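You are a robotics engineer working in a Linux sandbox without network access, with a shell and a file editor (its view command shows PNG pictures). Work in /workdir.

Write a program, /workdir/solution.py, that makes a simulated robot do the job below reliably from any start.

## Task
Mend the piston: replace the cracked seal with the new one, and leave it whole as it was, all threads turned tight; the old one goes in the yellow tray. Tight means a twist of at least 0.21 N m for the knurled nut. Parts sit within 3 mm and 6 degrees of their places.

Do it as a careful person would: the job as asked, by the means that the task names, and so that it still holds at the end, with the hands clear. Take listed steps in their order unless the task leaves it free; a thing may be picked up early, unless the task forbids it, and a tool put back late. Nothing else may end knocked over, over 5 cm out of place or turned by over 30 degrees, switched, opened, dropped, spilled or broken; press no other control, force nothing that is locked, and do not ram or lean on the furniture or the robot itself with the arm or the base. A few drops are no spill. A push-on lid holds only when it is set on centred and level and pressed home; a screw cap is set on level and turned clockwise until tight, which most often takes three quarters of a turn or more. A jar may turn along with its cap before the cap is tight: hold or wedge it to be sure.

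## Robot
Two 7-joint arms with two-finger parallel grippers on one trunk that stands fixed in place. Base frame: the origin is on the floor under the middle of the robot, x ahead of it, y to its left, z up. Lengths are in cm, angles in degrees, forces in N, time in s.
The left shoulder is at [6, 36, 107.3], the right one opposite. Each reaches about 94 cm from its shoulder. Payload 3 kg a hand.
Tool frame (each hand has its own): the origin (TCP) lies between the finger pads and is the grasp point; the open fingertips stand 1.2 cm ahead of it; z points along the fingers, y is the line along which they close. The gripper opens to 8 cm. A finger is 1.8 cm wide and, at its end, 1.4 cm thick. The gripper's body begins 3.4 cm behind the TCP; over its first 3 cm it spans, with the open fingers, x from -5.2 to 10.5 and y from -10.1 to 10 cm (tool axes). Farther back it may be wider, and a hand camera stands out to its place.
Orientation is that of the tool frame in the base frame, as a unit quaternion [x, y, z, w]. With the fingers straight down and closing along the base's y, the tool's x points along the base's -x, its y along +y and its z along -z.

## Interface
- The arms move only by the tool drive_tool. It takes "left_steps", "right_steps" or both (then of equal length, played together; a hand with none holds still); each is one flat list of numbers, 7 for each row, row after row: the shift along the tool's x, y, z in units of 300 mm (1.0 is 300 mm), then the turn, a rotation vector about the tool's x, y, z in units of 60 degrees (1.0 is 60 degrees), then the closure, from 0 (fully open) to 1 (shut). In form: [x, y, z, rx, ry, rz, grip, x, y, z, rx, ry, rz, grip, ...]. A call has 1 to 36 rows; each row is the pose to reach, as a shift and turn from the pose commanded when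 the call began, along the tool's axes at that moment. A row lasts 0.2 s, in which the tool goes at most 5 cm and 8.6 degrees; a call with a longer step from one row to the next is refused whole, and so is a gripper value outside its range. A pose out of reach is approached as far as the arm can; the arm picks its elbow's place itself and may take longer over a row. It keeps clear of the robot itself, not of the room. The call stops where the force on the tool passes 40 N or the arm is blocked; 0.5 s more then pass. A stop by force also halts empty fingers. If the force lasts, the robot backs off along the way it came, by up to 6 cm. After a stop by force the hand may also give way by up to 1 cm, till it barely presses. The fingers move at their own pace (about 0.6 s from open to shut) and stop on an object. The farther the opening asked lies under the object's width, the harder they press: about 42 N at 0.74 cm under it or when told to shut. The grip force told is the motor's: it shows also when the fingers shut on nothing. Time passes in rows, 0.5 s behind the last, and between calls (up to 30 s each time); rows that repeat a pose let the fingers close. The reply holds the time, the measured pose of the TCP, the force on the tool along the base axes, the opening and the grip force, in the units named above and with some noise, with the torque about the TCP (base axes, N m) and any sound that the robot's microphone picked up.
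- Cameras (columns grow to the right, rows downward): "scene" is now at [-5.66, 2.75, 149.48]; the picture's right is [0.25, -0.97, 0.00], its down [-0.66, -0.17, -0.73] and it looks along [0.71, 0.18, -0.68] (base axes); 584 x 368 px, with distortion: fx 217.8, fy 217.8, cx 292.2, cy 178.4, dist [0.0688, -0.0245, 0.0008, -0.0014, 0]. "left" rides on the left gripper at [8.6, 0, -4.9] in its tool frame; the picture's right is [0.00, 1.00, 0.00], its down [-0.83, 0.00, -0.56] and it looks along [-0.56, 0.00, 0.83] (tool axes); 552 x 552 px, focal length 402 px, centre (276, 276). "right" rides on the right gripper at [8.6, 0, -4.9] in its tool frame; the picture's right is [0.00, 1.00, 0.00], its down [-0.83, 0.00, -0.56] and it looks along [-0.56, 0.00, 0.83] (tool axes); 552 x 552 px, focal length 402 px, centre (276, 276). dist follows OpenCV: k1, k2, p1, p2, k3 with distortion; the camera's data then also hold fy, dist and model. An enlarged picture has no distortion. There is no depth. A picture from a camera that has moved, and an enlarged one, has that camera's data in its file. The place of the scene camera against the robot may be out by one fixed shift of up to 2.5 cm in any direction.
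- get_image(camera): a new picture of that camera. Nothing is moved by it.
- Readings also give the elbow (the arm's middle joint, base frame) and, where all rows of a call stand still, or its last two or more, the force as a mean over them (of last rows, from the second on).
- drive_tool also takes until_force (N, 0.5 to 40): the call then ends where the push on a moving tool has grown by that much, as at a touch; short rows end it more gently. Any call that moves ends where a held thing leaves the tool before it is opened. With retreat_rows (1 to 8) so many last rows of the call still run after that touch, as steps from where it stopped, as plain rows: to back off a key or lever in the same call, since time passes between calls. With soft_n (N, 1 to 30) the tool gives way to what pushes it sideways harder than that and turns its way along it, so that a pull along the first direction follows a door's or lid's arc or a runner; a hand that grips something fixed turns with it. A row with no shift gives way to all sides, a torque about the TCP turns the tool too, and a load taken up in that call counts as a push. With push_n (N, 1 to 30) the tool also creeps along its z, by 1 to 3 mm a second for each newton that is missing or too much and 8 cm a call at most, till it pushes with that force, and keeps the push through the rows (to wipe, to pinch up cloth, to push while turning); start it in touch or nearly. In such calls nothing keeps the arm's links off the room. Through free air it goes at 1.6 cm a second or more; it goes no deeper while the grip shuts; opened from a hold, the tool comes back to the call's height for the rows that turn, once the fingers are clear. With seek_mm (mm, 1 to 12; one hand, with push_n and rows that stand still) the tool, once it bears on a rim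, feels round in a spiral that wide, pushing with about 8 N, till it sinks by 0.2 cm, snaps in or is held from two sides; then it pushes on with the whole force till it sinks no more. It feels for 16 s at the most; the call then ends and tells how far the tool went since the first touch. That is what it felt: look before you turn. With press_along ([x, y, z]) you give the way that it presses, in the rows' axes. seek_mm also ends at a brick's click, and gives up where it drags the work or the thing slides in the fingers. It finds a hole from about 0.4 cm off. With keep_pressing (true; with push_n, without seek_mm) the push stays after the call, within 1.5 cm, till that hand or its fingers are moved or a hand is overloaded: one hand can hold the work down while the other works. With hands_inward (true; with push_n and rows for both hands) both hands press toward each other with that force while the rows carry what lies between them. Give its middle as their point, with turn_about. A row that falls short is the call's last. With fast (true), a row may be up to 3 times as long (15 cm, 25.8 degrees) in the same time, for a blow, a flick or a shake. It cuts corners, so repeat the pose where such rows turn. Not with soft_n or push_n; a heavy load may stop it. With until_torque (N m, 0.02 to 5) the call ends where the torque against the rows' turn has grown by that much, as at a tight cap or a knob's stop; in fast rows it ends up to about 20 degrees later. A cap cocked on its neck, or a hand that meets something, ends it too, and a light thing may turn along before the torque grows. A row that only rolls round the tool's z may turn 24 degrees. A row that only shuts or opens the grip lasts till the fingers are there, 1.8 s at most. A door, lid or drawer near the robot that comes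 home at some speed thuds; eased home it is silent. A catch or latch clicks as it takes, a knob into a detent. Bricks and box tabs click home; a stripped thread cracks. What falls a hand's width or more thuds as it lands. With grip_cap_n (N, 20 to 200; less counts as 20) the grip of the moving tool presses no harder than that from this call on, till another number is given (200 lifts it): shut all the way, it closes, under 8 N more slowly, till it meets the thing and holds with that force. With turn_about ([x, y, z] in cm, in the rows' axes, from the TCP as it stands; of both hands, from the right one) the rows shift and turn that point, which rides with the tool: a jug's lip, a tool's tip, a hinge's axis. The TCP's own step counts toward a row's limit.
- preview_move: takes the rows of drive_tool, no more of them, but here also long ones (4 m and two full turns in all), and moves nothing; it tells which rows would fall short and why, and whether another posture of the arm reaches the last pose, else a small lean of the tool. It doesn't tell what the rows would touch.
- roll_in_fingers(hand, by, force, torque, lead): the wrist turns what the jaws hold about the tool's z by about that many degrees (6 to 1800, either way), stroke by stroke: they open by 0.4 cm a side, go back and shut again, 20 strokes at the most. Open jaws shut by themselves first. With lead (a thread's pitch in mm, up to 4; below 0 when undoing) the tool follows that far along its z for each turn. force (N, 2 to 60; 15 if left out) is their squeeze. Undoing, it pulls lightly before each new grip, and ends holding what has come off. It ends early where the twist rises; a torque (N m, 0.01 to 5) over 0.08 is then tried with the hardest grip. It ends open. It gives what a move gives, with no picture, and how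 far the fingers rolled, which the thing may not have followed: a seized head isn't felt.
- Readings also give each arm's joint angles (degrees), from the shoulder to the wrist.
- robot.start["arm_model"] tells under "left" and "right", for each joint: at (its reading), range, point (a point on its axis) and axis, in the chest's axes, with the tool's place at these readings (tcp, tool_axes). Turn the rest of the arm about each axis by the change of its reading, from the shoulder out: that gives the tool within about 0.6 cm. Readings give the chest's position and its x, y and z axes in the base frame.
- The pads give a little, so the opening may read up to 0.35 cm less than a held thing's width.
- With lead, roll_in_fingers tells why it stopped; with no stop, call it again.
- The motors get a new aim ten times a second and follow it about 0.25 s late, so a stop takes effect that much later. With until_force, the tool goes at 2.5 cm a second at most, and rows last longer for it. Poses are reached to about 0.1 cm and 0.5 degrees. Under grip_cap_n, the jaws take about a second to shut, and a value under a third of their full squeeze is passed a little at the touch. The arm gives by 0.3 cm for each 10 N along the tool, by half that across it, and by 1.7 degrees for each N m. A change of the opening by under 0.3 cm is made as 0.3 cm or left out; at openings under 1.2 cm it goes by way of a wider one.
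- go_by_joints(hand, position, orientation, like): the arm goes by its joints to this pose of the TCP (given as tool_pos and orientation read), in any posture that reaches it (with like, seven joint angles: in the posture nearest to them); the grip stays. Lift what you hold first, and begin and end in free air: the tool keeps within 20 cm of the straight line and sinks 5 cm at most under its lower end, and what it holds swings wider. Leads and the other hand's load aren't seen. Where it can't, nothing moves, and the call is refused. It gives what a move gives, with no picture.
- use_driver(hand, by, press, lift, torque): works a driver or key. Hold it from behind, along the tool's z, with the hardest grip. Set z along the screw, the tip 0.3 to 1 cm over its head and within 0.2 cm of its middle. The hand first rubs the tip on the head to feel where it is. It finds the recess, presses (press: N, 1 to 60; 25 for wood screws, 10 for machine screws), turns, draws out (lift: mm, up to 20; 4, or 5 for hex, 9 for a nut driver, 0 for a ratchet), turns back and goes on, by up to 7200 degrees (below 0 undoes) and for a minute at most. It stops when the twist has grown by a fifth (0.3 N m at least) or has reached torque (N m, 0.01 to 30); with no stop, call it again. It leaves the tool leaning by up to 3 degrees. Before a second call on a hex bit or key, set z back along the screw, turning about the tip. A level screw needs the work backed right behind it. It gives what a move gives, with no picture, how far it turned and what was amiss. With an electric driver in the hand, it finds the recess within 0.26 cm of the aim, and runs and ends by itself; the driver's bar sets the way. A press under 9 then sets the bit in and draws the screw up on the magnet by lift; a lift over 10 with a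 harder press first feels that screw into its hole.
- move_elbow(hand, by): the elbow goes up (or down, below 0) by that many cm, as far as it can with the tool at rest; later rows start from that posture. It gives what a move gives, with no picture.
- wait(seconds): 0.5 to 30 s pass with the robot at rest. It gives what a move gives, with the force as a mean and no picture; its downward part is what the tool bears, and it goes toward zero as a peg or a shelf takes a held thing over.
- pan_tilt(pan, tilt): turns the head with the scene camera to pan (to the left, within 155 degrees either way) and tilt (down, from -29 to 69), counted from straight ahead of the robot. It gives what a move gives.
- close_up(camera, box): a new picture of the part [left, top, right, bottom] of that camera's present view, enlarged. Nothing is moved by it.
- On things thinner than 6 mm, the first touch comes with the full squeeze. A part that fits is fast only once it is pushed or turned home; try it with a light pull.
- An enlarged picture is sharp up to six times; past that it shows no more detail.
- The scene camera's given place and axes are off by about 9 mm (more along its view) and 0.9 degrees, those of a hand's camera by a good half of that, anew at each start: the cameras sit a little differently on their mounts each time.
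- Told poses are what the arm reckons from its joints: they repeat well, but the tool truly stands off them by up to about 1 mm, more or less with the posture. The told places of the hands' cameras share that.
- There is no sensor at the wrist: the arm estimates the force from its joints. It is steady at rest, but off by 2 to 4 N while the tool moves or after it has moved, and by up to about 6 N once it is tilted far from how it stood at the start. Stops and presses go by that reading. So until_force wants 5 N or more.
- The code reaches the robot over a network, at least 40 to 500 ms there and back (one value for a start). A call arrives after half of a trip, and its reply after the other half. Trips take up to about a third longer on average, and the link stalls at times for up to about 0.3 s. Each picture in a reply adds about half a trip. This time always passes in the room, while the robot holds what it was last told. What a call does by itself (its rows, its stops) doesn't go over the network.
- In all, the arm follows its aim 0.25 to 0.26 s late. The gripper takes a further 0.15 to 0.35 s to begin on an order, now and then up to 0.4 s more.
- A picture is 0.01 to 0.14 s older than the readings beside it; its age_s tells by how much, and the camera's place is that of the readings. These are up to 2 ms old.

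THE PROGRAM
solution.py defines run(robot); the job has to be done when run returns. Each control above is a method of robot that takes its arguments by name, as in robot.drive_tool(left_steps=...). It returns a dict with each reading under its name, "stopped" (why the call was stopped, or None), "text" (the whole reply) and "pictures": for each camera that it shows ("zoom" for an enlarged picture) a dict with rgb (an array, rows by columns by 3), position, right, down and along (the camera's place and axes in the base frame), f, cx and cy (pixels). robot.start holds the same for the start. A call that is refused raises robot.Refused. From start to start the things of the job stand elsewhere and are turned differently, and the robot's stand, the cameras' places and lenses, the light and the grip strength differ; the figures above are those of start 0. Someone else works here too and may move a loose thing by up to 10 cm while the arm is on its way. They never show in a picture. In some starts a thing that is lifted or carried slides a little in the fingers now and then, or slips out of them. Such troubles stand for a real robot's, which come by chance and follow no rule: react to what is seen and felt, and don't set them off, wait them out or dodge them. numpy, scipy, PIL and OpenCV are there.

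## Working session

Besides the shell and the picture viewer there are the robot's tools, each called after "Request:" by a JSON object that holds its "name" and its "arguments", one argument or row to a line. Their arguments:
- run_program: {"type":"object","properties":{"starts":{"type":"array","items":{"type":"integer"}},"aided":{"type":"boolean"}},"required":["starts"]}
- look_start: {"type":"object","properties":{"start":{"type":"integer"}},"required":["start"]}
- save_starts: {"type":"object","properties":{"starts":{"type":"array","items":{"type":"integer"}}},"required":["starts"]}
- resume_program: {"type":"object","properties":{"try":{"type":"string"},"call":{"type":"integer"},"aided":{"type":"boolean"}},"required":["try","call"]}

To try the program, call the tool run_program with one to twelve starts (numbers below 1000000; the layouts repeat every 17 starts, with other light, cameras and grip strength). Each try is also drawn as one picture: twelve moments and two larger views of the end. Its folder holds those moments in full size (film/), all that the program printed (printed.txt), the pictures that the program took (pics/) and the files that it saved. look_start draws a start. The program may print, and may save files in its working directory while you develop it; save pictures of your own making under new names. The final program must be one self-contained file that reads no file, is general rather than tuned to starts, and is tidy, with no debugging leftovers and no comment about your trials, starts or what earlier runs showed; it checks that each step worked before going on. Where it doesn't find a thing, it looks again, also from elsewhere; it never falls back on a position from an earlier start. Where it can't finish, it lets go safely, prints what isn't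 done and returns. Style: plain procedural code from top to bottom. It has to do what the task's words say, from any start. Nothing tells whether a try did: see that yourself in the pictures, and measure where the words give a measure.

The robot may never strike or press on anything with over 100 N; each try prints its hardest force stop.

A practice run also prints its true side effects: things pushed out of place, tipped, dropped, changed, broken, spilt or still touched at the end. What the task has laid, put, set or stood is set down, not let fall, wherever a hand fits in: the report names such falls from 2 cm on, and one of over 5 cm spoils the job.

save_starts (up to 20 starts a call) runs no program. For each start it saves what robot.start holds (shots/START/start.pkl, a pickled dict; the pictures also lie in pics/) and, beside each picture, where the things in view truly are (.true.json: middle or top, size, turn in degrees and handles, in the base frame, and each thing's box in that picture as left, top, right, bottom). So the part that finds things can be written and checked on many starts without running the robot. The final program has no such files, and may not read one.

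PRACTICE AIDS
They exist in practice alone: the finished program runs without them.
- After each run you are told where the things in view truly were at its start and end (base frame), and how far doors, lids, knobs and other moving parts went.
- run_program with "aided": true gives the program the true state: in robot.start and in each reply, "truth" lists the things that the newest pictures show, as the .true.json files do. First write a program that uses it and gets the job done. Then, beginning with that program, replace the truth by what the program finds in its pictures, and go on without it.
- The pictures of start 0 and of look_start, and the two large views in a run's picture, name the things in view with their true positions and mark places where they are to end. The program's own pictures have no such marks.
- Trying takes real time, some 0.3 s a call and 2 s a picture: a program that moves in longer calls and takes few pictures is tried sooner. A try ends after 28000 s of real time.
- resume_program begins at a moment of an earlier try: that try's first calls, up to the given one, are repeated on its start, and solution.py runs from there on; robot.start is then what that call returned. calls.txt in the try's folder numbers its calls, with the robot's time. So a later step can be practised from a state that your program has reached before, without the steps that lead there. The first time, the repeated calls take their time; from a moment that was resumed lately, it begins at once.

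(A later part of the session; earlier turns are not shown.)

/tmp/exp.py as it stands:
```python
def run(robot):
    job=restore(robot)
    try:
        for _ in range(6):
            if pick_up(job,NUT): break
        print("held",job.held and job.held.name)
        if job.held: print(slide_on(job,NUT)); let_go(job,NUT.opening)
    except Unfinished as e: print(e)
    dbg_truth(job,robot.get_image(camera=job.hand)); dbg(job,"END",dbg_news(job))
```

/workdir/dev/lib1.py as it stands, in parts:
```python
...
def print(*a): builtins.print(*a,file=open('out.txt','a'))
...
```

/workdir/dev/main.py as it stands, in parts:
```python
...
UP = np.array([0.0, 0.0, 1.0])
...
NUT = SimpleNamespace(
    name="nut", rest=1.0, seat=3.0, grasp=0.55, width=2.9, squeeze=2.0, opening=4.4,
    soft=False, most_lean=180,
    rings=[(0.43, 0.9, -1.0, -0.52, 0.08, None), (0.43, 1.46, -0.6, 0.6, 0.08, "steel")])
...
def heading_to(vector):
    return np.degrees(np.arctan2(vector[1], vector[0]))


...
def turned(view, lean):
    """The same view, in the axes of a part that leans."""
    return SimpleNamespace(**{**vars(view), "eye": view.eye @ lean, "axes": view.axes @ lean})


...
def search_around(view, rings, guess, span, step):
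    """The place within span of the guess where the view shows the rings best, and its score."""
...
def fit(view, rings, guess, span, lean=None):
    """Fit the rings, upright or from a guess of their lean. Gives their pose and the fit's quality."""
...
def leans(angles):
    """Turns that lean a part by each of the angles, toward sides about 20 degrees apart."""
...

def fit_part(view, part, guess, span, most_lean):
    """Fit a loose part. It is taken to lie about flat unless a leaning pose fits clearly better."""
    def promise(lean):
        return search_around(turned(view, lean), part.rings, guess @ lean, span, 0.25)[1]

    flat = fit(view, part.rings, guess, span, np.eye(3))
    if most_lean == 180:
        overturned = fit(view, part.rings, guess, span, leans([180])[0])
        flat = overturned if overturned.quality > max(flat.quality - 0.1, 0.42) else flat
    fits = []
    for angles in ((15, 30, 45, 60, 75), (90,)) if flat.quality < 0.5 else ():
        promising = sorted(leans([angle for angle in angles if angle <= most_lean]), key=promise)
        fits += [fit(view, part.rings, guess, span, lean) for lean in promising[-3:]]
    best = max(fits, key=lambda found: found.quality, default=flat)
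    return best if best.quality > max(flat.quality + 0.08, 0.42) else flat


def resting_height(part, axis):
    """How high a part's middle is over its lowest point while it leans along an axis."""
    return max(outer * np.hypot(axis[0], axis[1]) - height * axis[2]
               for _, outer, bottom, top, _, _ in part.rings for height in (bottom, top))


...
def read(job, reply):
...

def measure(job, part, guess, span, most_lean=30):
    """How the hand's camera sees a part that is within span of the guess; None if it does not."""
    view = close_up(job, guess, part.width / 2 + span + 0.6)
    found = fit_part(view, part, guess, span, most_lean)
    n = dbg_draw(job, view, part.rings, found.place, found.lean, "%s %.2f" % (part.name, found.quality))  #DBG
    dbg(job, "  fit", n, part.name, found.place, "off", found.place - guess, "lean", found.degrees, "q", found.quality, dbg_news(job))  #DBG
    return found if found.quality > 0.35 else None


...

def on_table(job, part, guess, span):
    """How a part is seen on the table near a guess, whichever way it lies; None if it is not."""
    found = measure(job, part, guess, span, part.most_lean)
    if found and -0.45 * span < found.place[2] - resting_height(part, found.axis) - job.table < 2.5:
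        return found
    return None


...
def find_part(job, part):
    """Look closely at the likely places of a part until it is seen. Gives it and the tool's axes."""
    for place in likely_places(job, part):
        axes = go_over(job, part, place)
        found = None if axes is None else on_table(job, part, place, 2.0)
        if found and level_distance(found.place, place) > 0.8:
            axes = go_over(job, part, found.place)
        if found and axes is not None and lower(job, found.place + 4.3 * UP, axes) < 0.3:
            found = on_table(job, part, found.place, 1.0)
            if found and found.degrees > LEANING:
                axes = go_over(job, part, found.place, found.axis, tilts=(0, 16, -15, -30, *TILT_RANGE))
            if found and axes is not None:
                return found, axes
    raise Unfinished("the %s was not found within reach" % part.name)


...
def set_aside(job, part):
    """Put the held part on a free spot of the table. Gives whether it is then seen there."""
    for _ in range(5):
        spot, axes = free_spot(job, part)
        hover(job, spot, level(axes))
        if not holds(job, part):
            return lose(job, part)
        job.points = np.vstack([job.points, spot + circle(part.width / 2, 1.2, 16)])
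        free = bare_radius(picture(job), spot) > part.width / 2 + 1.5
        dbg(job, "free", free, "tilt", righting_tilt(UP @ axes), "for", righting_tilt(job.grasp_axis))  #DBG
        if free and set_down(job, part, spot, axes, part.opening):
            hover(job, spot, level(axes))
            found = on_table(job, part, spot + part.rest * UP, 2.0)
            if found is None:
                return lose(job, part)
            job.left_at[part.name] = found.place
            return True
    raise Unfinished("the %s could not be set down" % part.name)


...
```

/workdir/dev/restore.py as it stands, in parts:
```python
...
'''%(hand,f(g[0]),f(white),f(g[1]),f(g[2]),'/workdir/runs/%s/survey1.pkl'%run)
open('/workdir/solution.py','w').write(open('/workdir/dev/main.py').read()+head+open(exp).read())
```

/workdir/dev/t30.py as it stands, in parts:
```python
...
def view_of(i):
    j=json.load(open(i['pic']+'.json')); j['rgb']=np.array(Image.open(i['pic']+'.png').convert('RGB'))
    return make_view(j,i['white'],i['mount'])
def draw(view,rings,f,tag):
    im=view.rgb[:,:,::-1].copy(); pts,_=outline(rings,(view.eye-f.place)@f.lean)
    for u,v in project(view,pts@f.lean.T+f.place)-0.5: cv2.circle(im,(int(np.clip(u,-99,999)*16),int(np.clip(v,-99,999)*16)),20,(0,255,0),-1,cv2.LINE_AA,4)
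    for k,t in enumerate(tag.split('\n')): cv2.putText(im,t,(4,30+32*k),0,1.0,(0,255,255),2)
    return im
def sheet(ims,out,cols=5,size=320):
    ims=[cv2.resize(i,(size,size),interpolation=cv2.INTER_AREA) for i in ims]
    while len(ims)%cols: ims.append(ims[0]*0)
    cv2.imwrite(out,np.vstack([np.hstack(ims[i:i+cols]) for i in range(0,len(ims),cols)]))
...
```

View /tmp/m.png

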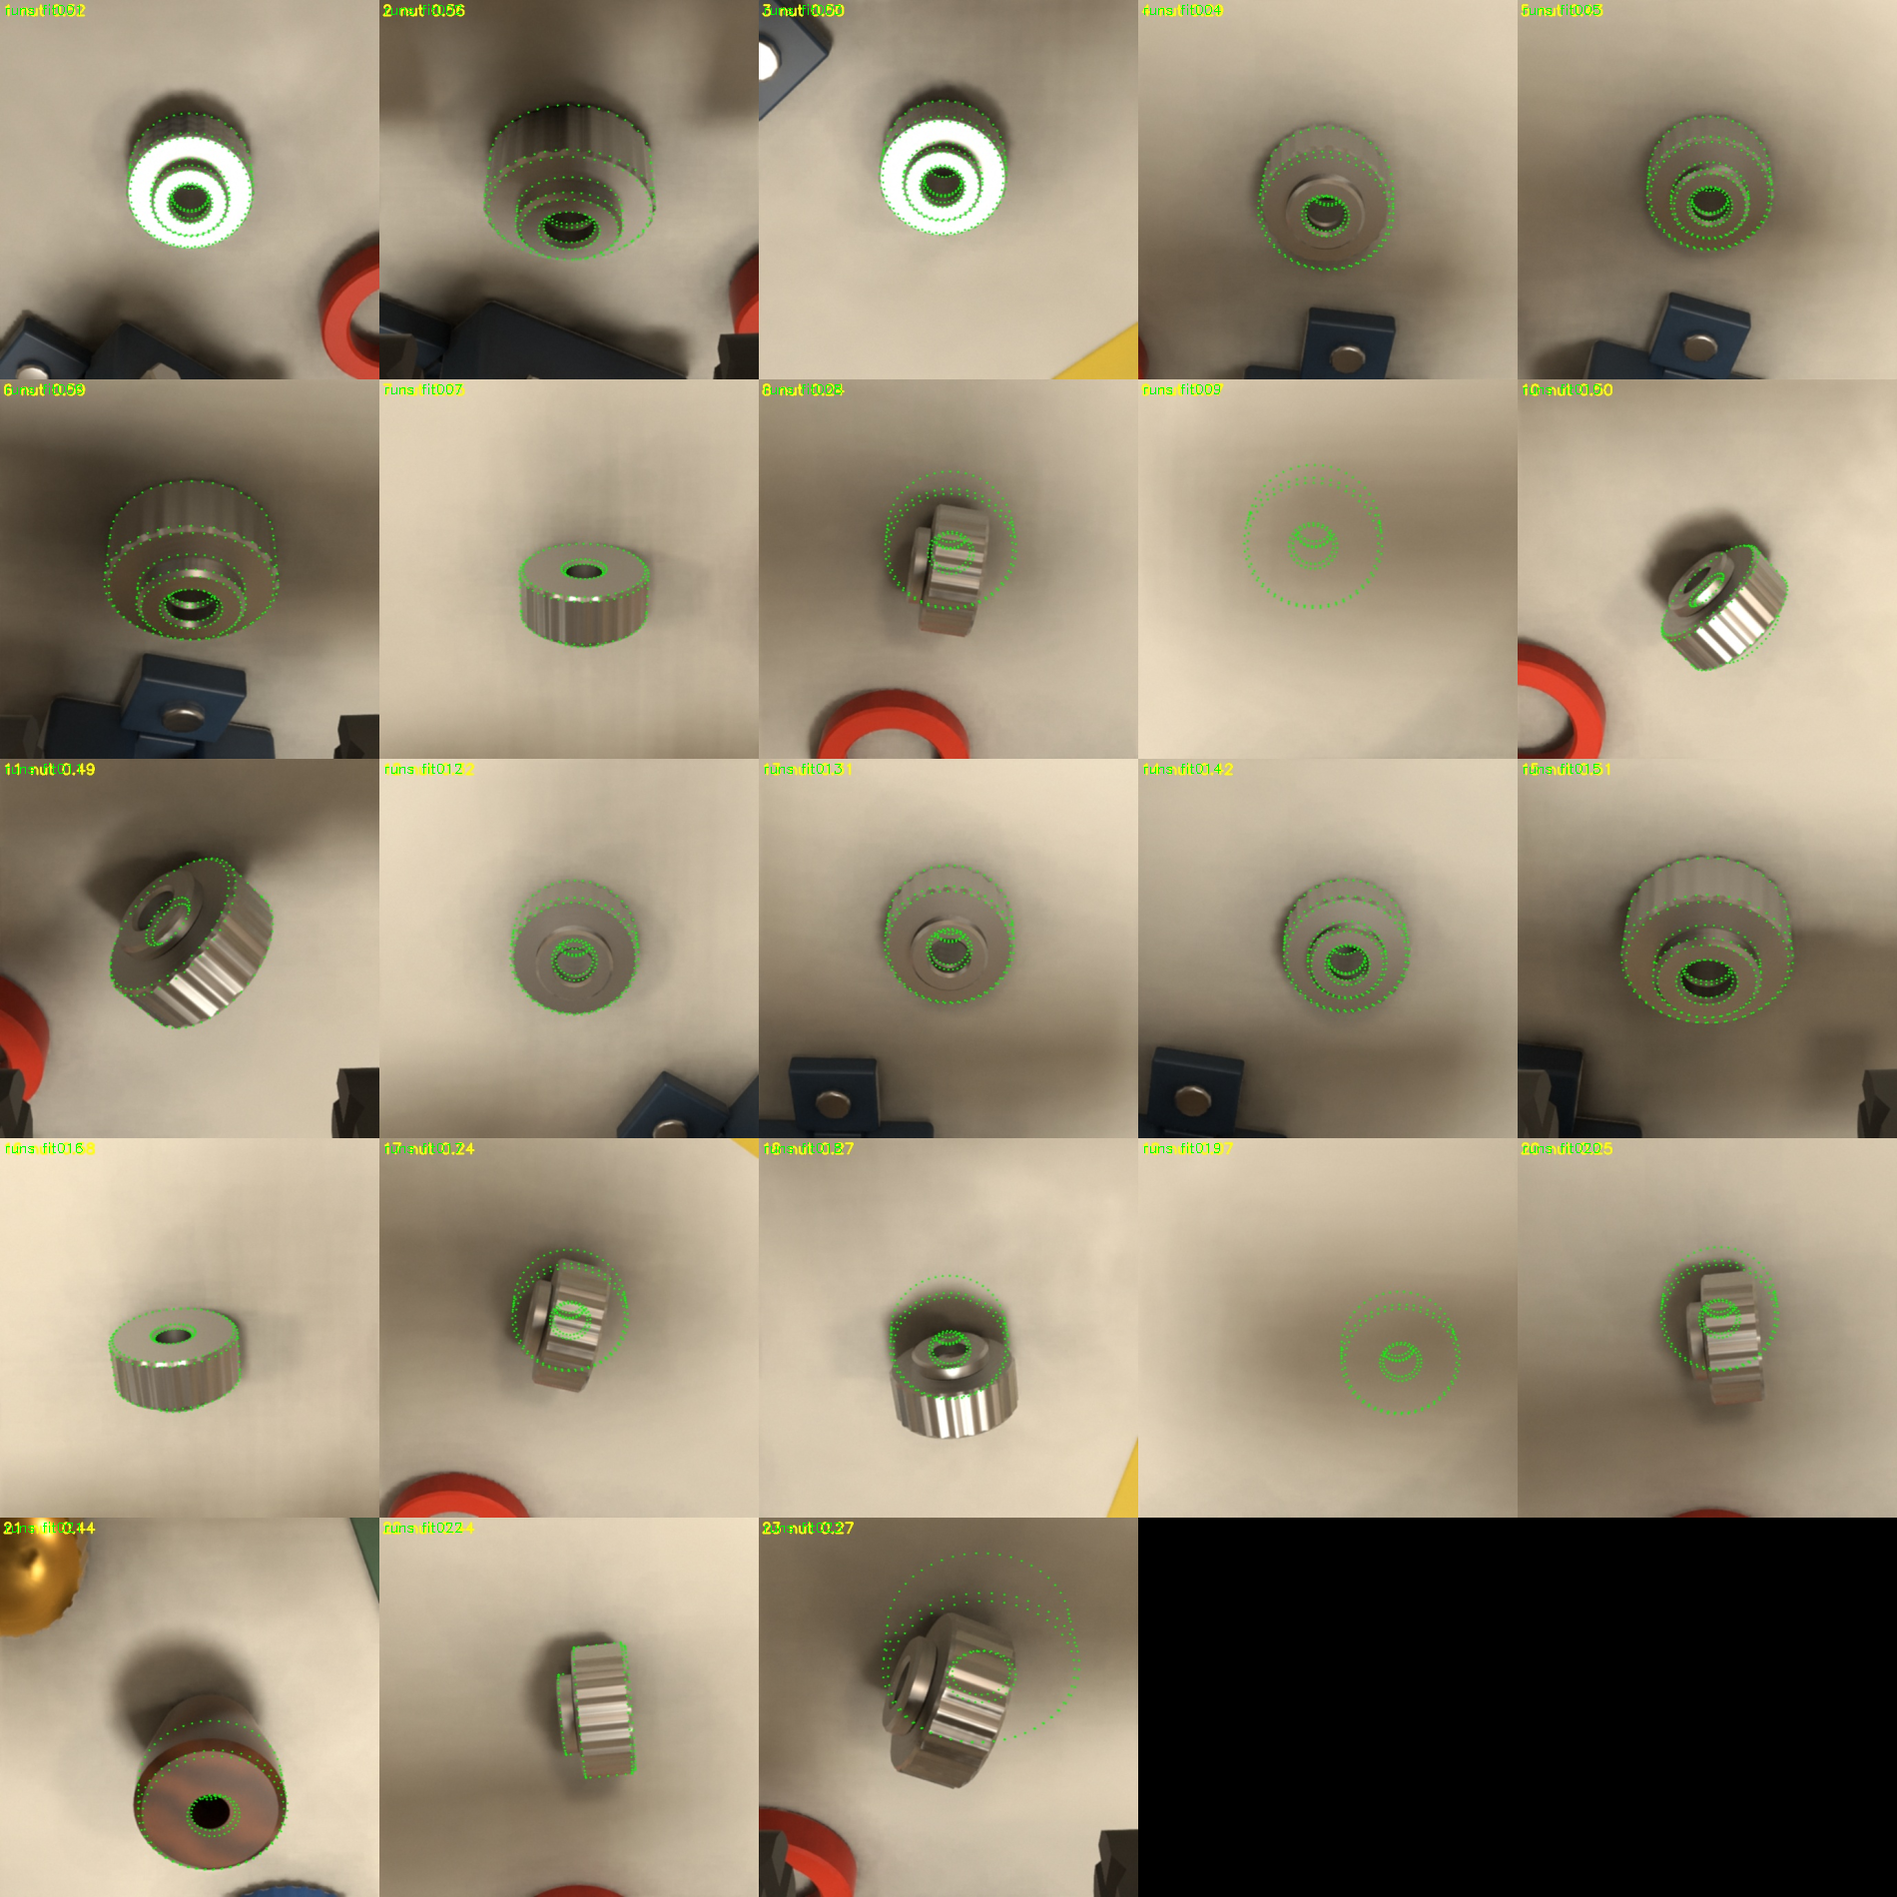

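```bash
cd /workdir && sed -n 60,100p runs/028_start117/out.txt | cut -c1-200; cat > dev/t40.py <<'EOF'
import sys,glob,re; sys.path.insert(0,'dev')
from t30 import *
from multiprocessing import Pool
cv2.setNumThreads(1)
def load(run,ref='022_start117'):
    i=dict([x for x in items if x['run']==ref][0]); out=[]
    z=sorted(glob.glob('runs/%s/pics/*zoom.png'%run),key=lambda p:int(re.findall(r'(\d+)_zoom',p)[0]))
    L=[l for l in open('runs/%s/out.txt'%run) if '  fit ' in l]
    for p,l in zip(z,L):
        a,b=[np.array([float(x) for x in g.split()]) for g in re.findall(r'\[(.*?)\]',l)[:2]]
        d=dict(i,pic=p[:-4],g=a-b,n=int(l.split()[2]),run=run); v=view_of(d)
        d['span']=2.0 if np.linalg.norm(v.eye-d['g'])>16 else 1.0
        out.append(d)
    return out
def hard():
    H=load('026_start117')[:6]+load('027_start117')+load('028_start117')
    for d in H:
        r,n=d['run'][:3],d['n']
        d['truth']='none' if (r,n) in (('026',3),('028',9),('028',19),('028',21)) else 'side' if r=='028' and n in (7,8,10,11,16,17,18,20,22,23) else 'inv'
    return H
def one(d):
    v=view_of(d); t=time.time()
    R=[]
    for l in [np.eye(3)]+leans([180,90]):
        f=fit(v,NUT.rings,d['g'],d['span'],l); f.promise=search_around(turned(v, l), NUT.rings, d['g'] @ l, d['span'], 0.25)[1]; R.append(f)
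    return R,time.time()-t
if __name__=='__main__':
    H=[d for d in hard() if d['truth']!='inv']
    with Pool(2) as p: R=p.map(one,H)
    ims=[]
    for d,(r,t) in zip(H,R):
        print(d['run'],d['n'],d['truth'],'t %.1f'%t)
        for k in np.argsort([-f.quality for f in r])[:4]:
            f=r[k]; print('     ',k,'q %.2f'%f.quality,f.place,'deg %.0f hd %.0f'%(f.degrees,heading_to(f.axis)),'promise %.2f rank %d'%(f.promise,sum(g.promise>f.promise for g in r[2:])))
        f=max(r,key=lambda f:f.quality); ims.append(draw(view_of(d),NUT.rings,f,'%d %.2f'%(d['n'],f.quality)))
    sheet(ims,'/tmp/m.png',5,380)
EOF
python dev/t40.py
```

```text
 565.3 set down nut [61.27 23.99 75.66] -0.187 
 570.7   fit 16 nut [61.36 24.94 75.62] off [-0.45 -0.2   0.64] lean 89.675 q 0.579 {'knu': ([61.3, 24.8, 75.4], -26.0, 90)}
 570.7 plan nut [61.36 24.94 75.62] [0. 0. 1.] room 3.68 (-1, 0)
 582.0   fit 17 nut [61.92 24.79 73.47] off [ 0.57 -0.15 -2.15] lean 2.465 q 0.245 
 599.5 survey [75.31 23.64 81.58] 2156 419 
 599.5 find nut [60.81 23.89 74.98] 0.405 
 599.5 plan nut [60.81 23.89 74.98] [0. 0. 1.] room 1.059 (68, 0)
 609.7   fit 18 nut [61.28 24.59 73.71] off [ 0.47  0.7  -1.27] lean 2.267 q 0.268 
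 609.7 changes [[86.06, 24.39, 74.98], [61.06, 24.39, 74.98]]
 609.7 plan nut [86.06 24.39 74.98] [0. 0. 1.] room 0.777 (-158, -12)
 624.8   fit 19 nut [85.29 22.38 73.53] off [-0.77 -2.01 -1.45] lean 0.384 q 0.067 
 624.8 plan nut [61.06 24.39 74.98] [0. 0. 1.] room 0.998 (-22, 0)
 636.3   fit 20 nut [61.53 24.4  73.04] off [ 0.47  0.01 -1.94] lean 2.439 q 0.249 
 653.8 survey [72.32 33.18 81.58] 2110 526 
 653.8 find nut [52.06 36.64 74.98] 0.334 
 653.8 plan nut [52.06 36.64 74.98] [0. 0. 1.] room 1.141 (31, 0)
 664.0   fit 21 nut [52.2  37.13 78.63] off [0.14 0.49 3.65] lean 6.311 q 0.445 
 664.0 changes []
 682.9 squared 10.6 [9.6, 33.9, 0.7, 87.0, -0.5, 59.3, 0.6] [-0.03 -0.02  0.02]
 682.9 survey [78.3  14.1  81.58] 1661 191 
 682.9 find nut [61.06 24.14 74.98] 0.42 
 682.9 plan nut [61.06 24.14 74.98] [0. 0. 1.] room 0.545 (-22, 0)
 692.1   fit 22 nut [61.29 24.92 75.68] off [0.23 0.78 0.7 ] lean 90.305 q 0.436 
 692.1 plan nut [61.29 24.92 75.68] [0. 0. 1.] room 1.346 (9, 0)
 706.5   fit 23 nut [59.58 25.48 76.31] off [-1.71  0.56  0.62] lean 2.029 q 0.274 
 706.5 changes []
 706.5 END 
026_start117 3 none t 4.1
      16 q 0.08 [86.8  22.84 76.46] deg 88 hd -171 promise 0.15 rank 12
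      7 q 0.08 [87.03 23.5  77.16] deg 91 hd 8 promise 0.18 rank 7
      8 q 0.08 [86.41 22.76 75.37] deg 90 hd 30 promise 0.17 rank 9
      17 q 0.08 [85.93 22.93 74.19] deg 90 hd -151 promise 0.15 rank 11
028_start117 7 side t 4.3
      9 q 0.55 [62.02 23.2  75.55] deg 90 hd 66 promise 0.42 rank 1
      10 q 0.55 [62.02 23.2  75.55] deg 90 hd 66 promise 0.57 rank 0
      19 q 0.29 [62.03 23.22 75.59] deg 91 hd -114 promise 0.34 rank 3
      0 q 0.26 [62.54 24.44 77.37] deg 1 hd -107 promise 0.45 rank 1
028_start117 8 side t 4.5
      10 q 0.46 [61.53 23.37 76.53] deg 88 hd 67 promise 0.22 rank 11
      19 q 0.39 [61.99 23.26 75.72] deg 93 hd -112 promise 0.30 rank 1
      18 q 0.29 [61.37 23.16 77.27] deg 91 hd -124 promise 0.25 rank 4
      15 q 0.28 [61.78 23.45 76.64] deg 89 hd 168 promise 0.31 rank 0
028_start117 9 none t 4.0
      8 q 0.08 [87.66 24.75 74.8 ] deg 90 hd 29 promise 0.13 rank 11
      13 q 0.07 [86.21 25.92 77.22] deg 91 hd 132 promise 0.18 rank 2
      6 q 0.07 [85.75 24.34 77.17] deg 91 hd -11 promise 0.17 rank 4
      11 q 0.07 [86.13 26.34 74.16] deg 87 hd 90 promise 0.15 rank 9
028_start117 10 side t 4.6
      10 q 0.62 [62.01 23.26 75.62] deg 89 hd 67 promise 0.34 rank 4
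      19 q 0.50 [61.99 23.24 75.64] deg 90 hd -114 promise 0.37 rank 0
      5 q 0.29 [63.74 24.   72.77] deg 90 hd -30 promise 0.19 rank 15
      6 q 0.29 [64.64 24.43 71.86] deg 92 hd -10 promise 0.14 rank 17
028_start117 11 side t 2.6
      10 q 0.58 [62.05 23.26 75.39] deg 90 hd 67 promise 0.29 rank 3
      19 q 0.49 [62.03 23.25 75.41] deg 89 hd -114 promise 0.38 rank 0
      18 q 0.48 [62.03 23.25 75.41] deg 89 hd -114 promise 0.31 rank 2
      1 q 0.30 [62.44 23.57 74.98] deg 175 hd -159 promise 0.16 rank 15
028_start117 16 side t 4.4
      9 q 0.58 [61.36 24.94 75.62] deg 90 hd 63 promise 0.42 rank 1
      10 q 0.58 [61.36 24.94 75.63] deg 90 hd 63 promise 0.51 rank 0
      19 q 0.30 [61.37 24.96 75.67] deg 90 hd -117 promise 0.41 rank 2
      0 q 0.27 [62.08 25.99 77.27] deg 6 hd -42 promise 0.47 rank 1
028_start117 17 side t 4.5
      9 q 0.38 [61.32 24.95 75.67] deg 86 hd 64 promise 0.22 rank 9
      19 q 0.36 [60.79 25.06 76.6 ] deg 91 hd -116 promise 0.29 rank 0
      10 q 0.33 [60.35 25.38 75.97] deg 87 hd 69 promise 0.23 rank 7
      18 q 0.29 [60.81 24.73 77.15] deg 86 hd -125 promise 0.25 rank 5
028_start117 18 side t 4.4
      9 q 0.58 [61.33 24.92 75.59] deg 89 hd 64 promise 0.29 rank 6
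      10 q 0.58 [61.33 24.92 75.59] deg 89 hd 64 promise 0.30 rank 5
      19 q 0.29 [61.21 24.46 74.4 ] deg 86 hd -116 promise 0.39 rank 0
      18 q 0.29 [61.25 24.54 74.26] deg 87 hd -120 promise 0.39 rank 1
028_start117 19 none t 4.2
      7 q 0.09 [87.46 23.42 77.47] deg 90 hd 10 promise 0.18 rank 5
      8 q 0.08 [87.24 23.34 77.46] deg 91 hd 31 promise 0.18 rank 6
      16 q 0.08 [87.37 22.51 77.16] deg 89 hd -170 promise 0.15 rank 12
      18 q 0.08 [86.57 24.65 75.6 ] deg 89 hd -131 promise 0.12 rank 14
028_start117 20 side t 4.5
      10 q 0.41 [61.25 24.88 75.76] deg 92 hd 63 promise 0.26 rank 4
      9 q 0.40 [61.27 24.85 75.68] deg 92 hd 60 promise 0.27 rank 1
      3 q 0.26 [61.68 23.89 73.18] deg 92 hd -73 promise 0.19 rank 14
      14 q 0.26 [61.02 24.85 74.22] deg 91 hd 151 promise 0.27 rank 3
028_start117 21 none t 4.4
      0 q 0.44 [52.2  37.13 78.63] deg 6 hd 49 promise 0.43 rank 0
      1 q 0.32 [52.06 37.03 78.83] deg 176 hd -169 promise 0.35 rank 0
      16 q 0.29 [52.52 37.24 78.5 ] deg 89 hd -173 promise 0.24 rank 8
      7 q 0.25 [52.16 37.07 78.93] deg 87 hd 7 promise 0.20 rank 15
028_start117 22 side t 4.3
      10 q 0.44 [61.29 24.92 75.68] deg 90 hd 63 promise 0.32 rank 2
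      1 q 0.29 [61.08 24.79 74.73] deg 179 hd -43 promise 0.36 rank 0
      18 q 0.28 [61.07 24.72 76.49] deg 87 hd -129 promise 0.27 rank 3
      3 q 0.28 [61.63 23.99 73.16] deg 95 hd -73 promise 0.18 rank 16
028_start117 23 side t 2.3
      10 q 0.57 [61.3  24.95 75.46] deg 90 hd 64 promise 0.20 rank 8
      19 q 0.38 [62.64 25.06 73.07] deg 89 hd -110 promise 0.17 rank 12
      7 q 0.31 [62.38 25.29 75.53] deg 89 hd 11 promise 0.25 rank 2
      3 q 0.30 [61.99 24.12 75.11] deg 94 hd -68 promise 0.12 rank 17
```

View /tmp/m.png

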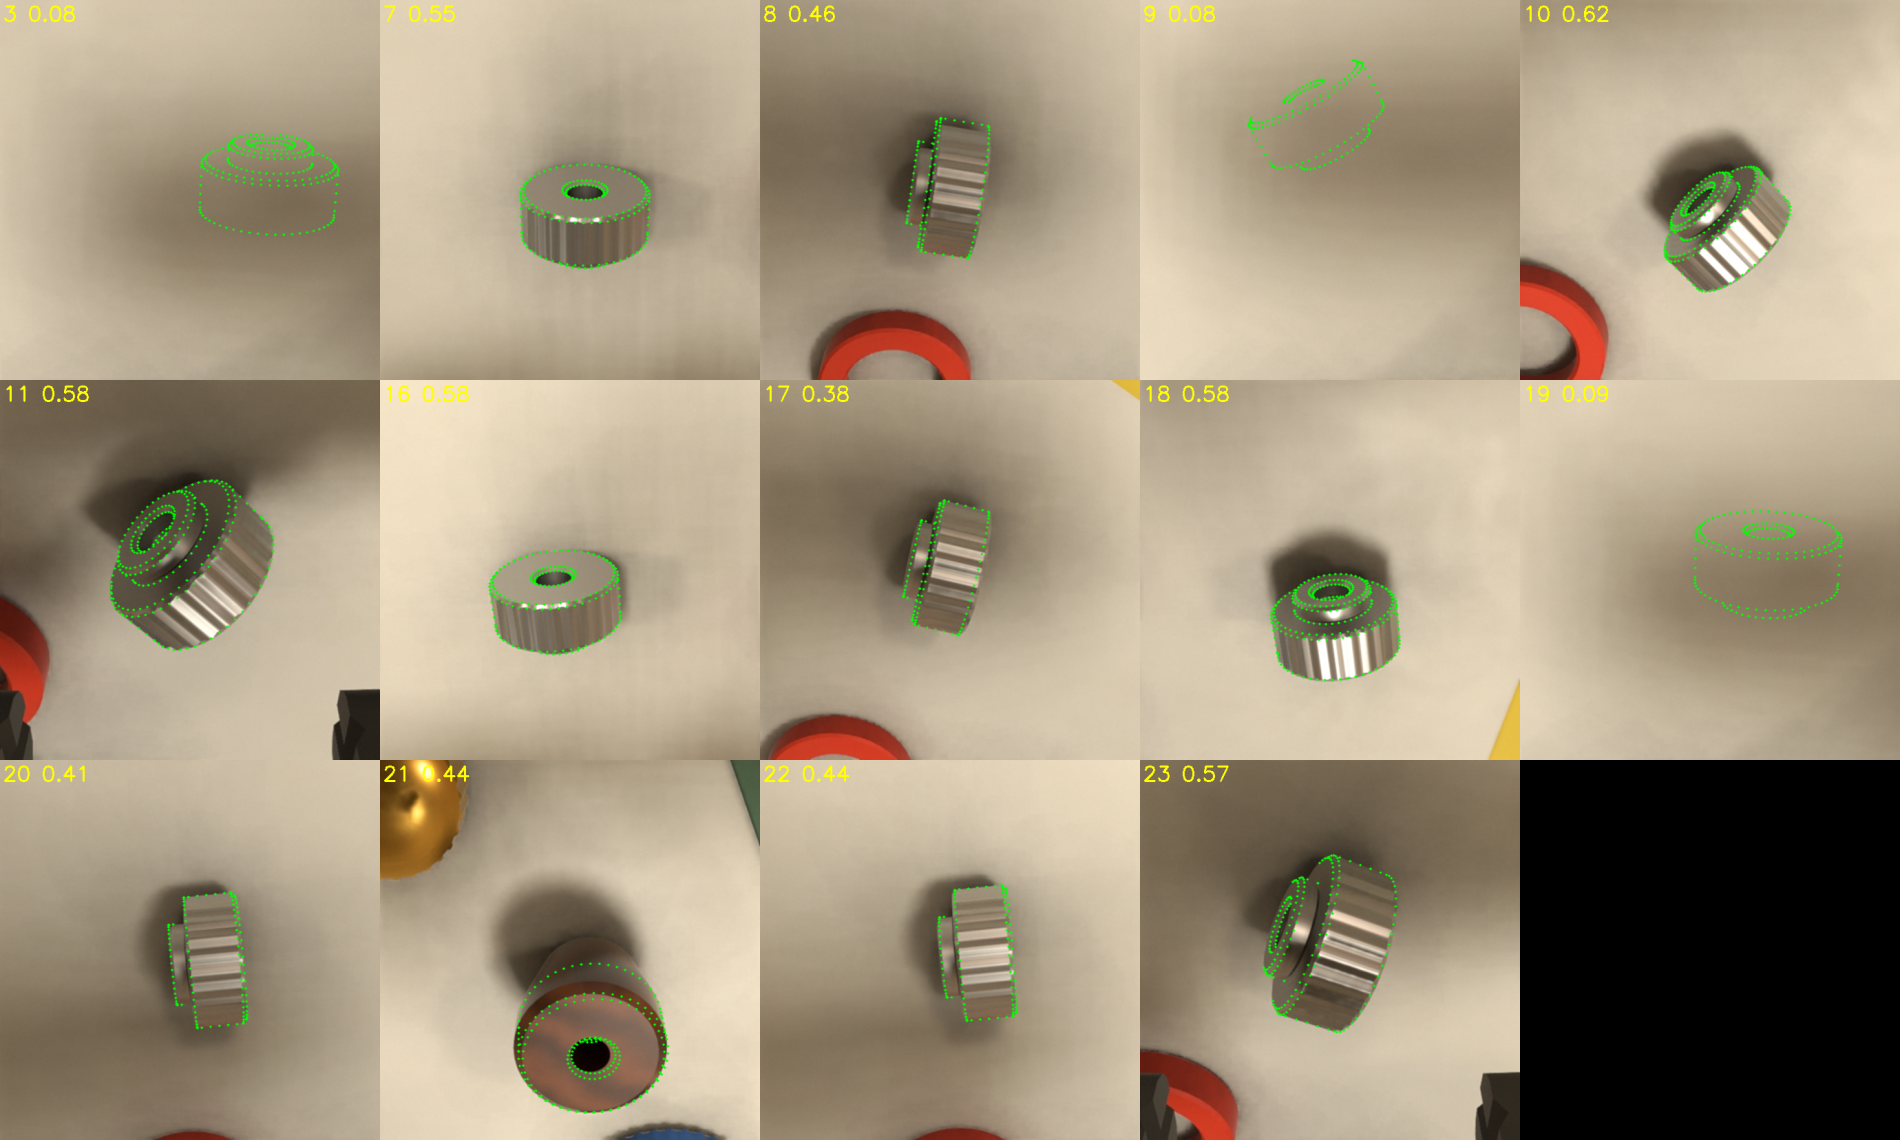

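```bash
cd /workdir && python - <<'EOF'
s=open('dev/main.py').read()
old=s[s.index("def fit_part("):s.index("def resting_height")]
new='''def fit_part(view, part, guess, span, most_lean):
    """Fit a loose part. It is taken to lie about flat unless a leaning pose fits clearly better."""
    def promise(lean):
        return search_around(turned(view, lean), part.rings, guess @ lean, span, 0.25)[1]

    best = fit(view, part.rings, guess, span, np.eye(3))
    if most_lean == 180:
        # The collar's edges are faint, so an overturned nut never fits as well as an upright one.
        overturned = fit(view, part.rings, guess, span, leans([180])[0])
        best = overturned if overturned.quality > max(best.quality - 0.1, 0.3) else best
    if best.quality > 0.5:
        return best
    tried = sorted(leans(range(15, min(most_lean, 75) + 1, 15)), key=promise)[-4:]
    fits = [fit(view, part.rings, guess, span, lean)
            for lean in tried + leans([90] if most_lean >= 90 else [])]
    return max(fits + [best], key=lambda found: found.quality + 0.08 * (found is best))


'''
s=s.replace(old,new)
s=s.replace('''def measure(job, part, guess, span, most_lean=30):''','''def measure(job, part, guess, span, most_lean=30, least_quality=0.36):''')
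s=s.replace("return found if found.quality > 0.35 else None","return found if found.quality > least_quality else None")
s=s.replace('''    found = measure(job, part, guess, span, part.most_lean)
    if found and -0.45 * span < found.place[2] - resting_height(part, found.axis) - job.table < 2.5:
        return found
    return None
''','''    span, least_quality = (1.2, 0.42) if near else (2.0, 0.3)
    found = measure(job, part, guess, span, part.most_lean, least_quality)
    if found and -0.4 * span < found.place[2] - resting_height(part, found.axis) - job.table < 2.5:
        return found
    return None
''')
s=s.replace('''def on_table(job, part, guess, span):
    """How a part is seen on the table near a guess, whichever way it lies; None if it is not."""''','''def on_table(job, part, guess, near=False):
    """How a part is seen on the table at a guess, whichever way it lies; None if it is not.

    A look from near by has to be surer than one from above.
    """''')
s=s.replace("on_table(job, part, place, 2.0)","on_table(job, part, place)").replace("on_table(job, part, found.place, 1.0)","on_table(job, part, found.place, near=True)").replace("on_table(job, part, spot + part.rest * UP, 2.0)","on_table(job, part, spot + part.rest * UP)")
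open('dev/main.py','w').write(s)
EOF
cat > dev/t41.py <<'EOF'
from t40 import *
def two(d):
    t=time.time(); f=fit_part(view_of(d),NUT,d['g'],1.2 if d['span']==1 else 2.0,180); return f,time.time()-t
if __name__=='__main__':
    H=hard()
    with Pool(2) as p: R=p.map(two,H)
    for d,(f,t) in zip(H,R): print(d['run'],d['n'],d['truth'],d['span'],'q %.2f'%f.quality,f.place,'deg %.0f hd %.0f'%(f.degrees,heading_to(f.axis)),'t %.1f'%t)
EOF
cd /workdir && PYTHONPATH=dev python dev/t41.py
```

```text
Traceback (most recent call last):
  File "/workdir/dev/t41.py", line 1, in <module>
    from t40 import *
  File "/workdir/dev/t40.py", line 2, in <module>
    from t30 import *
  File "/workdir/dev/t30.py", line 3, in <module>
    import main
  File "/workdir/dev/main.py", line 9, in <module>
    import cv2
ModuleNotFoundError: No module named 'cv2'
```

```bash
cd /workdir && python dev/t41.py
```

```text
026_start117 1 inv 2.0 q 0.51 [73.13 15.35 74.51] deg 179 hd 112 t 0.7
026_start117 2 inv 2.0 q 0.55 [73.4  15.55 74.04] deg 176 hd 43 t 0.5
026_start117 3 none 2.0 q 0.07 [85.49 24.06 75.72] deg 1 hd -134 t 5.7
026_start117 4 inv 2.0 q 0.52 [73.09 15.34 74.67] deg 179 hd 71 t 0.5
026_start117 5 inv 2.0 q 0.52 [73.08 15.35 74.65] deg 179 hd 91 t 0.5
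026_start117 6 inv 1.0 q 0.58 [73.07 15.32 74.54] deg 179 hd -51 t 0.4
027_start117 1 inv 2.0 q 0.52 [73.09 15.38 74.59] deg 179 hd 87 t 0.6
027_start117 2 inv 1.0 q 0.58 [73.09 15.33 74.54] deg 180 hd -44 t 0.4
027_start117 3 inv 2.0 q 0.49 [67.45 28.45 74.63] deg 179 hd 145 t 6.4
027_start117 4 inv 2.0 q 0.45 [67.51 28.26 74.58] deg 179 hd -132 t 6.3
027_start117 5 inv 1.0 q 0.48 [67.51 28.25 74.48] deg 180 hd -173 t 3.9
027_start117 6 inv 1.0 q 0.56 [75.31 23.58 87.35] deg 180 hd 158 t 0.3
028_start117 1 inv 2.0 q 0.52 [73.09 15.37 74.63] deg 179 hd 95 t 0.6
028_start117 2 inv 1.0 q 0.56 [73.08 15.33 74.53] deg 180 hd -78 t 0.3
028_start117 3 inv 2.0 q 0.50 [68.02 29.29 74.6 ] deg 179 hd 130 t 0.6
028_start117 4 inv 2.0 q 0.40 [68.15 29.05 74.51] deg 179 hd -124 t 6.2
028_start117 5 inv 2.0 q 0.43 [68.16 29.09 74.56] deg 179 hd -111 t 6.3
028_start117 6 inv 1.0 q 0.58 [68.08 29.15 74.58] deg 180 hd -12 t 0.3
028_start117 7 side 2.0 q 0.55 [62.02 23.2  75.55] deg 90 hd 66 t 6.5
028_start117 8 side 2.0 q 0.46 [61.53 23.37 76.53] deg 88 hd 67 t 6.2
028_start117 9 none 2.0 q 0.07 [87.06 24.71 76.18] deg 1 hd -156 t 5.5
028_start117 10 side 2.0 q 0.62 [62.01 23.26 75.62] deg 89 hd 67 t 6.1
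028_start117 11 side 1.0 q 0.58 [62.05 23.26 75.39] deg 90 hd 67 t 4.1
028_start117 12 inv 2.0 q 0.41 [70.86 32.34 74.37] deg 179 hd -48 t 6.4
028_start117 13 inv 2.0 q 0.40 [71.01 32.41 74.58] deg 179 hd -120 t 6.5
028_start117 14 inv 2.0 q 0.42 [70.98 32.48 74.6 ] deg 179 hd -98 t 5.9
028_start117 15 inv 1.0 q 0.50 [70.96 32.48 74.5 ] deg 180 hd -53 t 0.3
028_start117 16 side 2.0 q 0.58 [61.36 24.94 75.62] deg 90 hd 63 t 5.8
028_start117 17 side 2.0 q 0.38 [61.32 24.95 75.67] deg 86 hd 64 t 5.4
028_start117 18 side 2.0 q 0.58 [61.33 24.92 75.59] deg 89 hd 64 t 5.7
028_start117 19 none 2.0 q 0.07 [85.29 22.38 73.53] deg 0 hd 52 t 5.8
028_start117 20 side 2.0 q 0.41 [61.25 24.88 75.76] deg 92 hd 63 t 5.3
028_start117 21 none 2.0 q 0.44 [52.2  37.13 78.63] deg 6 hd 49 t 5.8
028_start117 22 side 2.0 q 0.44 [61.29 24.92 75.68] deg 90 hd 63 t 5.9
028_start117 23 side 1.0 q 0.57 [61.3  24.95 75.46] deg 90 hd 64 t 3.8
```

```bash
cd /workdir && python dev/restore.py 022_start117 /tmp/exp.py
```

```text
(no output)
```

Request:
{"name": "resume_program", "arguments": {
  "try": "022_start117",
  "call": 119,
  "aided": true
}}

```text
start 117: the program ran to its end; ended at 484 s after 145 calls; force stops 0; side effects: none; picture: runs/029_start117/film.png
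truly, at the start (base frame, cm): new seal middle [67.9, 20.1, 74.5], turned 132.0 degrees; brass crown disc middle [75.3, 23.7, 83.1], turned -45.0 degrees; knurled nut middle [75.3, 23.7, 84.4], turned -45.0 degrees; cracked seal middle [75.3, 23.7, 82.1], turned -45.0 degrees; tray top [84.0, 6.3, 74.4], turned -59.0 degrees; brass pommel middle [50.1, 31.7, 74.9], turned -45.0 degrees; walnut tamper grip middle [53.0, 37.5, 75.8], turned -45.0 degrees; blue levelling collar middle [59.3, 42.3, 74.5], turned -45.0 degrees; tamping disc middle [65.2, 48.6, 77.7], turned -45.0 degrees; red towel middle [37.5, 63.4, 76.2], its own corners [[34.0, 59.0, 74.3], [45.9, 56.8, 75.3], [45.7, 62.0, 74.3], [27.9, 70.1, 74.3]], 22% lying open
truly, at the end (base frame, cm): new seal middle [67.9, 20.1, 74.5], turned 132.0 degrees; brass crown disc middle [75.3, 23.7, 83.1], turned -45.0 degrees; knurled nut middle [75.3, 23.7, 85.1], turned -168.0 degrees; cracked seal middle [75.3, 23.7, 82.1], turned -45.0 degrees; tray top [84.0, 6.3, 74.4], turned -59.0 degrees; yellow tray middle [84.0, 6.3, 75.1], turned -59.0 degrees; blue levelling collar middle [59.3, 42.3, 74.5], turned -45.0 degrees; walnut tamper grip middle [53.0, 37.5, 75.8], turned -45.0 degrees; leaflet middle [100.0, 39.2, 87.3], turned -34.0 degrees; brass pommel middle [50.1, 31.7, 74.9], turned -45.0 degrees; tamping disc middle [65.2, 48.6, 77.7], turned -45.0 degrees; door middle [47.5, -54.6, 99.9], turned to 0.0 degrees (shut 0.0, open 100.0)
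truly, parts that move: door turns from 0 (shut) to 100 (open) degrees: 0 at the start, 0 to 0 on the way, 0 at the end
held nut
True
```

```bash
cd /workdir && cat runs/029_start117/out.txt | cut -c1-230 | head -60
```

```text
 194.6 squared -28.2 [11.8, 33.9, -2.1, 87.0, 1.5, 59.2, -0.7] [ 0.02 -0.01 -0.01]
 194.6 survey [75.31 23.64 81.58] 2107 381 {'new': ([67.9, 20.1, 74.5], 132.0, 0), 'bra': ([75.3, 23.7, 83.1], -45.0, 0), 'knu': ([73.1, 15.3, 74.8], 119.0, 180), 'cra': ([75.3, 23.7, 82.1], -45.0, 0), 'tra': ([84.0, 6.3, 74.4], -
 194.6 find nut [73.06 15.39 74.98] 0.484 
 194.6 plan nut [73.06 15.39 74.98] [0. 0. 1.] room 0.265 (73, 0)
 204.9   fit 1 nut [73.15 15.37 74.56] off [ 0.09 -0.02 -0.42] lean 178.953 q 0.528 
 212.0   fit 2 nut [73.14 15.36 74.46] off [-0.01 -0.01 -0.1 ] lean 179.028 q 0.571 
 212.0 plan nut [73.14 15.36 74.46] [ 0.01  0.01 -1.  ] room 0.081 (73, 16)
 227.2 gripped nut [73.13 15.38 75.58] 2.9 36.5 
 229.4 spot 57 (np.float64(1.64), array([67.81, 31.14, 73.98]), 106, np.float64(1.55))
 241.1 free True tilt -44.0 for -164.959
 252.1     @ [67.71 32.09 75.91] F [-3.5, -1.9, -0.4] Tz 0.47 w 2.9 36.9 ['stopped in row 10 (left hand): the force on the tool changed by as much as was asked'] {'knu': ([67.8, 31.3, 75.6], 167.0, 120)}
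 252.1 set down nut [67.71 32.09 75.91] -0.177 
 257.4   fit 3 nut [67.92 30.28 74.68] off [ 0.11 -0.86 -0.3 ] lean 179.527 q 0.513 {'knu': ([67.9, 30.3, 74.8], 152.0, 180)}
 257.4 plan nut [67.92 30.28 74.68] [0. 0. 1.] room 1.747 (-25, 0)
 265.9   fit 4 nut [67.92 30.22 74.73] off [-0.   -0.06  0.05] lean 178.641 q 0.39 
 277.9   fit 5 nut [67.97 30.15 74.5 ] off [ 0.05 -0.07 -0.23] lean 179.608 q 0.482 
 277.9 plan nut [67.97 30.15 74.5 ] [ 0.   -0.01 -1.  ] room 1.286 (-55, 32)
 300.9 gripped nut [67.97 30.16 75.71] 2.81 39.8 
 303.1 spot 53 (np.float64(1.55), array([60.31, 25.14, 73.98]), -101, np.float64(2.11))
 315.1 free True tilt -44.0 for -148.381
 325.9     @ [59.84 24.05 75.72] F [1.3, 0.3, 1.0] Tz 0.38 w 2.81 39.5 ['stopped in row 9 (left hand): the force on the tool changed by as much as was asked'] {'knu': ([60.2, 24.9, 75.6], 141.0, 104)}
 325.9 set down nut [59.84 24.05 75.72] -0.124 
 331.1   fit 6 nut [59.78 24.89 75.61] off [-0.53 -0.25  0.63] lean 89.724 q 0.538 {'knu': ([59.7, 24.7, 75.4], 163.0, 90)}
 331.1 plan nut [59.78 24.89 75.61] [0. 0. 1.] room 4.229 (-2, 0)
 344.4   fit 7 nut [59.49 24.95 76.28] off [-0.29  0.06  0.68] lean 88.252 q 0.423 
 355.6   fit 8 nut [59.36 24.96 75.8 ] off [-0.13  0.01 -0.49] lean 88.501 q 0.528 
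 355.6 plan nut [59.36 24.96 75.8 ] [0.28 0.96 0.03] room 1.968 (-92, 32)
 379.7 gripped nut [59.37 24.93 76.22] 2.9 36.6 {'knu': ([59.3, 24.8, 75.5], 167.0, 90)}
 381.7 spot 49 (np.float64(1.47), array([60.31, 25.14, 73.98]), -101, np.float64(1.81))
 388.3 free True tilt -44.0 for -56.573
 399.3     @ [60.19 24.75 75.48] F [1.4, 0.7, 1.3] Tz 0.35 w 2.9 36.2 ['stopped in row 8 (left hand): the force on the tool changed by as much as was asked'] {'knu': ([60.5, 25.4, 75.1], -170.0, 14)}
 399.3 set down nut [60.19 24.75 75.48] 0.15 
 404.7   fit 9 nut [60.38 25.2  75.22] off [0.07 0.06 0.24] lean 0.145 q 0.518 {'knu': ([60.4, 25.2, 74.8], -169.0, 0)}
 404.7 plan nut [60.38 25.2  75.22] [0. 0. 1.] room 4.038 (-1, 0)
 413.4   fit 10 nut [60.36 25.18 75.18] off [-0.02 -0.01 -0.04] lean 0.212 q 0.503 
 419.9   fit 11 nut [60.13 24.66 77.29] off [-0.23 -0.52  2.11] lean 0.145 q 0.105 {'knu': ([67.3, 31.8, 74.8], -167.0, 0)}
 438.9 survey [75.31 23.64 81.58] 2199 423 
 438.9 find nut [67.56 31.64 74.98] 0.572 
 438.9 plan nut [67.56 31.64 74.98] [0. 0. 1.] room 2.331 (-24, 0)
 452.2   fit 12 nut [67.34 31.79 75.28] off [-0.22  0.15  0.3 ] lean 0.675 q 0.443 
 464.4   fit 13 nut [67.35 31.75 74.98] off [ 0.02 -0.04 -0.29] lean 0.653 q 0.553 
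 472.2 gripped nut [67.35 31.74 75.48] 2.9 36.0 
 476.8   fit 14 nut [75.26 23.65 87.51] off [ 0.02 -0.03 -0.1 ] lean 0.493 q 0.61 {'knu': ([75.2, 23.7, 87.4], -167.0, 0)}
 481.4     @ [75.3  23.66 85.85] F [0.0, -0.9, 0.3] Tz 0.24 w 2.9 35.8 ['stopped in row 7 (left hand): the force on the tool changed by as much as was asked'] {'knu': ([75.3, 23.7, 85.1], -168.0, 0)}
 481.4 slid nut [75.3  23.66 85.85] -0.125 
 483.8 END 
```

```bash
cd /workdir && for s in 118 119 120 121 124; do echo == $s; grep -h "DROP" runs/022_start$s/out.txt | cut -c1-200; cat runs/022_start$s/printed.txt | cut -c1-150; done; head -5 runs/022_start118/calls.txt | cut -c1-150
```

```text
== 118
 168.0 DROP nut from [-10.47  -1.55   4.59] to [-10.57  -1.48   0.85] -102.0 tilt 0
 197.3 DROP crown disc from [-7.56  7.45  6.54] to [-4.87  4.32  1.05] 176.0 tilt 163
 238.0 DROP old seal from [-0.03 -0.03  6.61] to [0.63 0.02 8.75] -4.0 tilt 22
Stopped: the old seal was not found. Not done: lay the old seal in the tray; fit the new seal; refit the crown disc; refit and tighten the nut.
== 119
 204.2 DROP nut from [0.01 0.02 6.61] to [-0.01 -0.02 11.04] -11.0 tilt 0
 244.8 DROP nut from [-0.06  0.03  6.68] to [-23.01  -1.02   1.34] 35.0 tilt 90
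 275.8 DROP crown disc from [-3.69 -1.68 12.4 ] to [-26.21 -17.82 -73.56] -131.0 tilt 0
Stopped: the crown disc would not come off. Not done: take off the crown disc; lay the old seal in the tray; fit the new seal; refit the crown disc; r
== 120
 166.4 DROP nut from [0.02 0.06 6.63] to [ 0.01  0.05 11.14] -72.0 tilt 0
 202.7 DROP nut from [0.01 0.02 6.62] to [ 0.01  0.05 11.14] 130.0 tilt 0
 271.4 DROP nut from [-10.43  -1.57   4.64] to [-10.29  -1.45   0.84] -137.0 tilt 0
 292.5 DROP crown disc from [-0.07 -0.    5.64] to [0.01 0.05 9.14] -90.0 tilt 0
 316.4 DROP crown disc from [-19.71   7.43  22.32] to [-24.29   9.45 -73.46] -96.0 tilt 0
 384.4 DROP old seal from [ 0.02 -0.    6.57] to [ 0.61 -0.15  8.74] -94.0 tilt 22
Stopped: the old seal was not found. Not done: lay the old seal in the tray; fit the new seal; refit the crown disc; refit and tighten the nut.
== 121
 165.8 DROP nut from [ 0.01 -0.    6.67] to [ 0.04  0.05 11.09] -15.0 tilt 0
 224.9 DROP nut from [-12.    -1.48   6.66] to [-12.36  -1.55   0.79] 84.0 tilt 0
 262.7 DROP crown disc from [-16.05  -6.72  25.36] to [-17.56  10.35 -73.51] -48.0 tilt 180
 268.5 DROP crown disc from [-2.69 -1.16 15.97] to [-17.56  10.35 -73.51] -48.0 tilt 180
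 339.8 DROP old seal from [0.02 0.02 4.7 ] to [ 0.04  0.05 11.89] -56.0 tilt 1
Stopped: the crown disc could not be seated. Not done: refit the crown disc; refit and tighten the nut.
== 124
 210.3 DROP crown disc from [-0.02  0.01  5.7 ] to [-0.03 -0.04  9.11] -90.0 tilt 0
 231.5 DROP crown disc from [-3.79  1.2  12.42] to [-33.53   6.56 -73.49] 92.0 tilt 0
 348.7 DROP new seal from [-0.05  0.06  6.63] to [-5.83  5.66  0.51] 65.0 tilt 0
Stopped: the crown disc could not be seated. Not done: refit the crown disc; refit and tighten the nut.
1 0.1 s get_image
2 0.2 s close_up
3 0.4 s close_up
4 0.5 s close_up
5 3.5 s drive_tool
```

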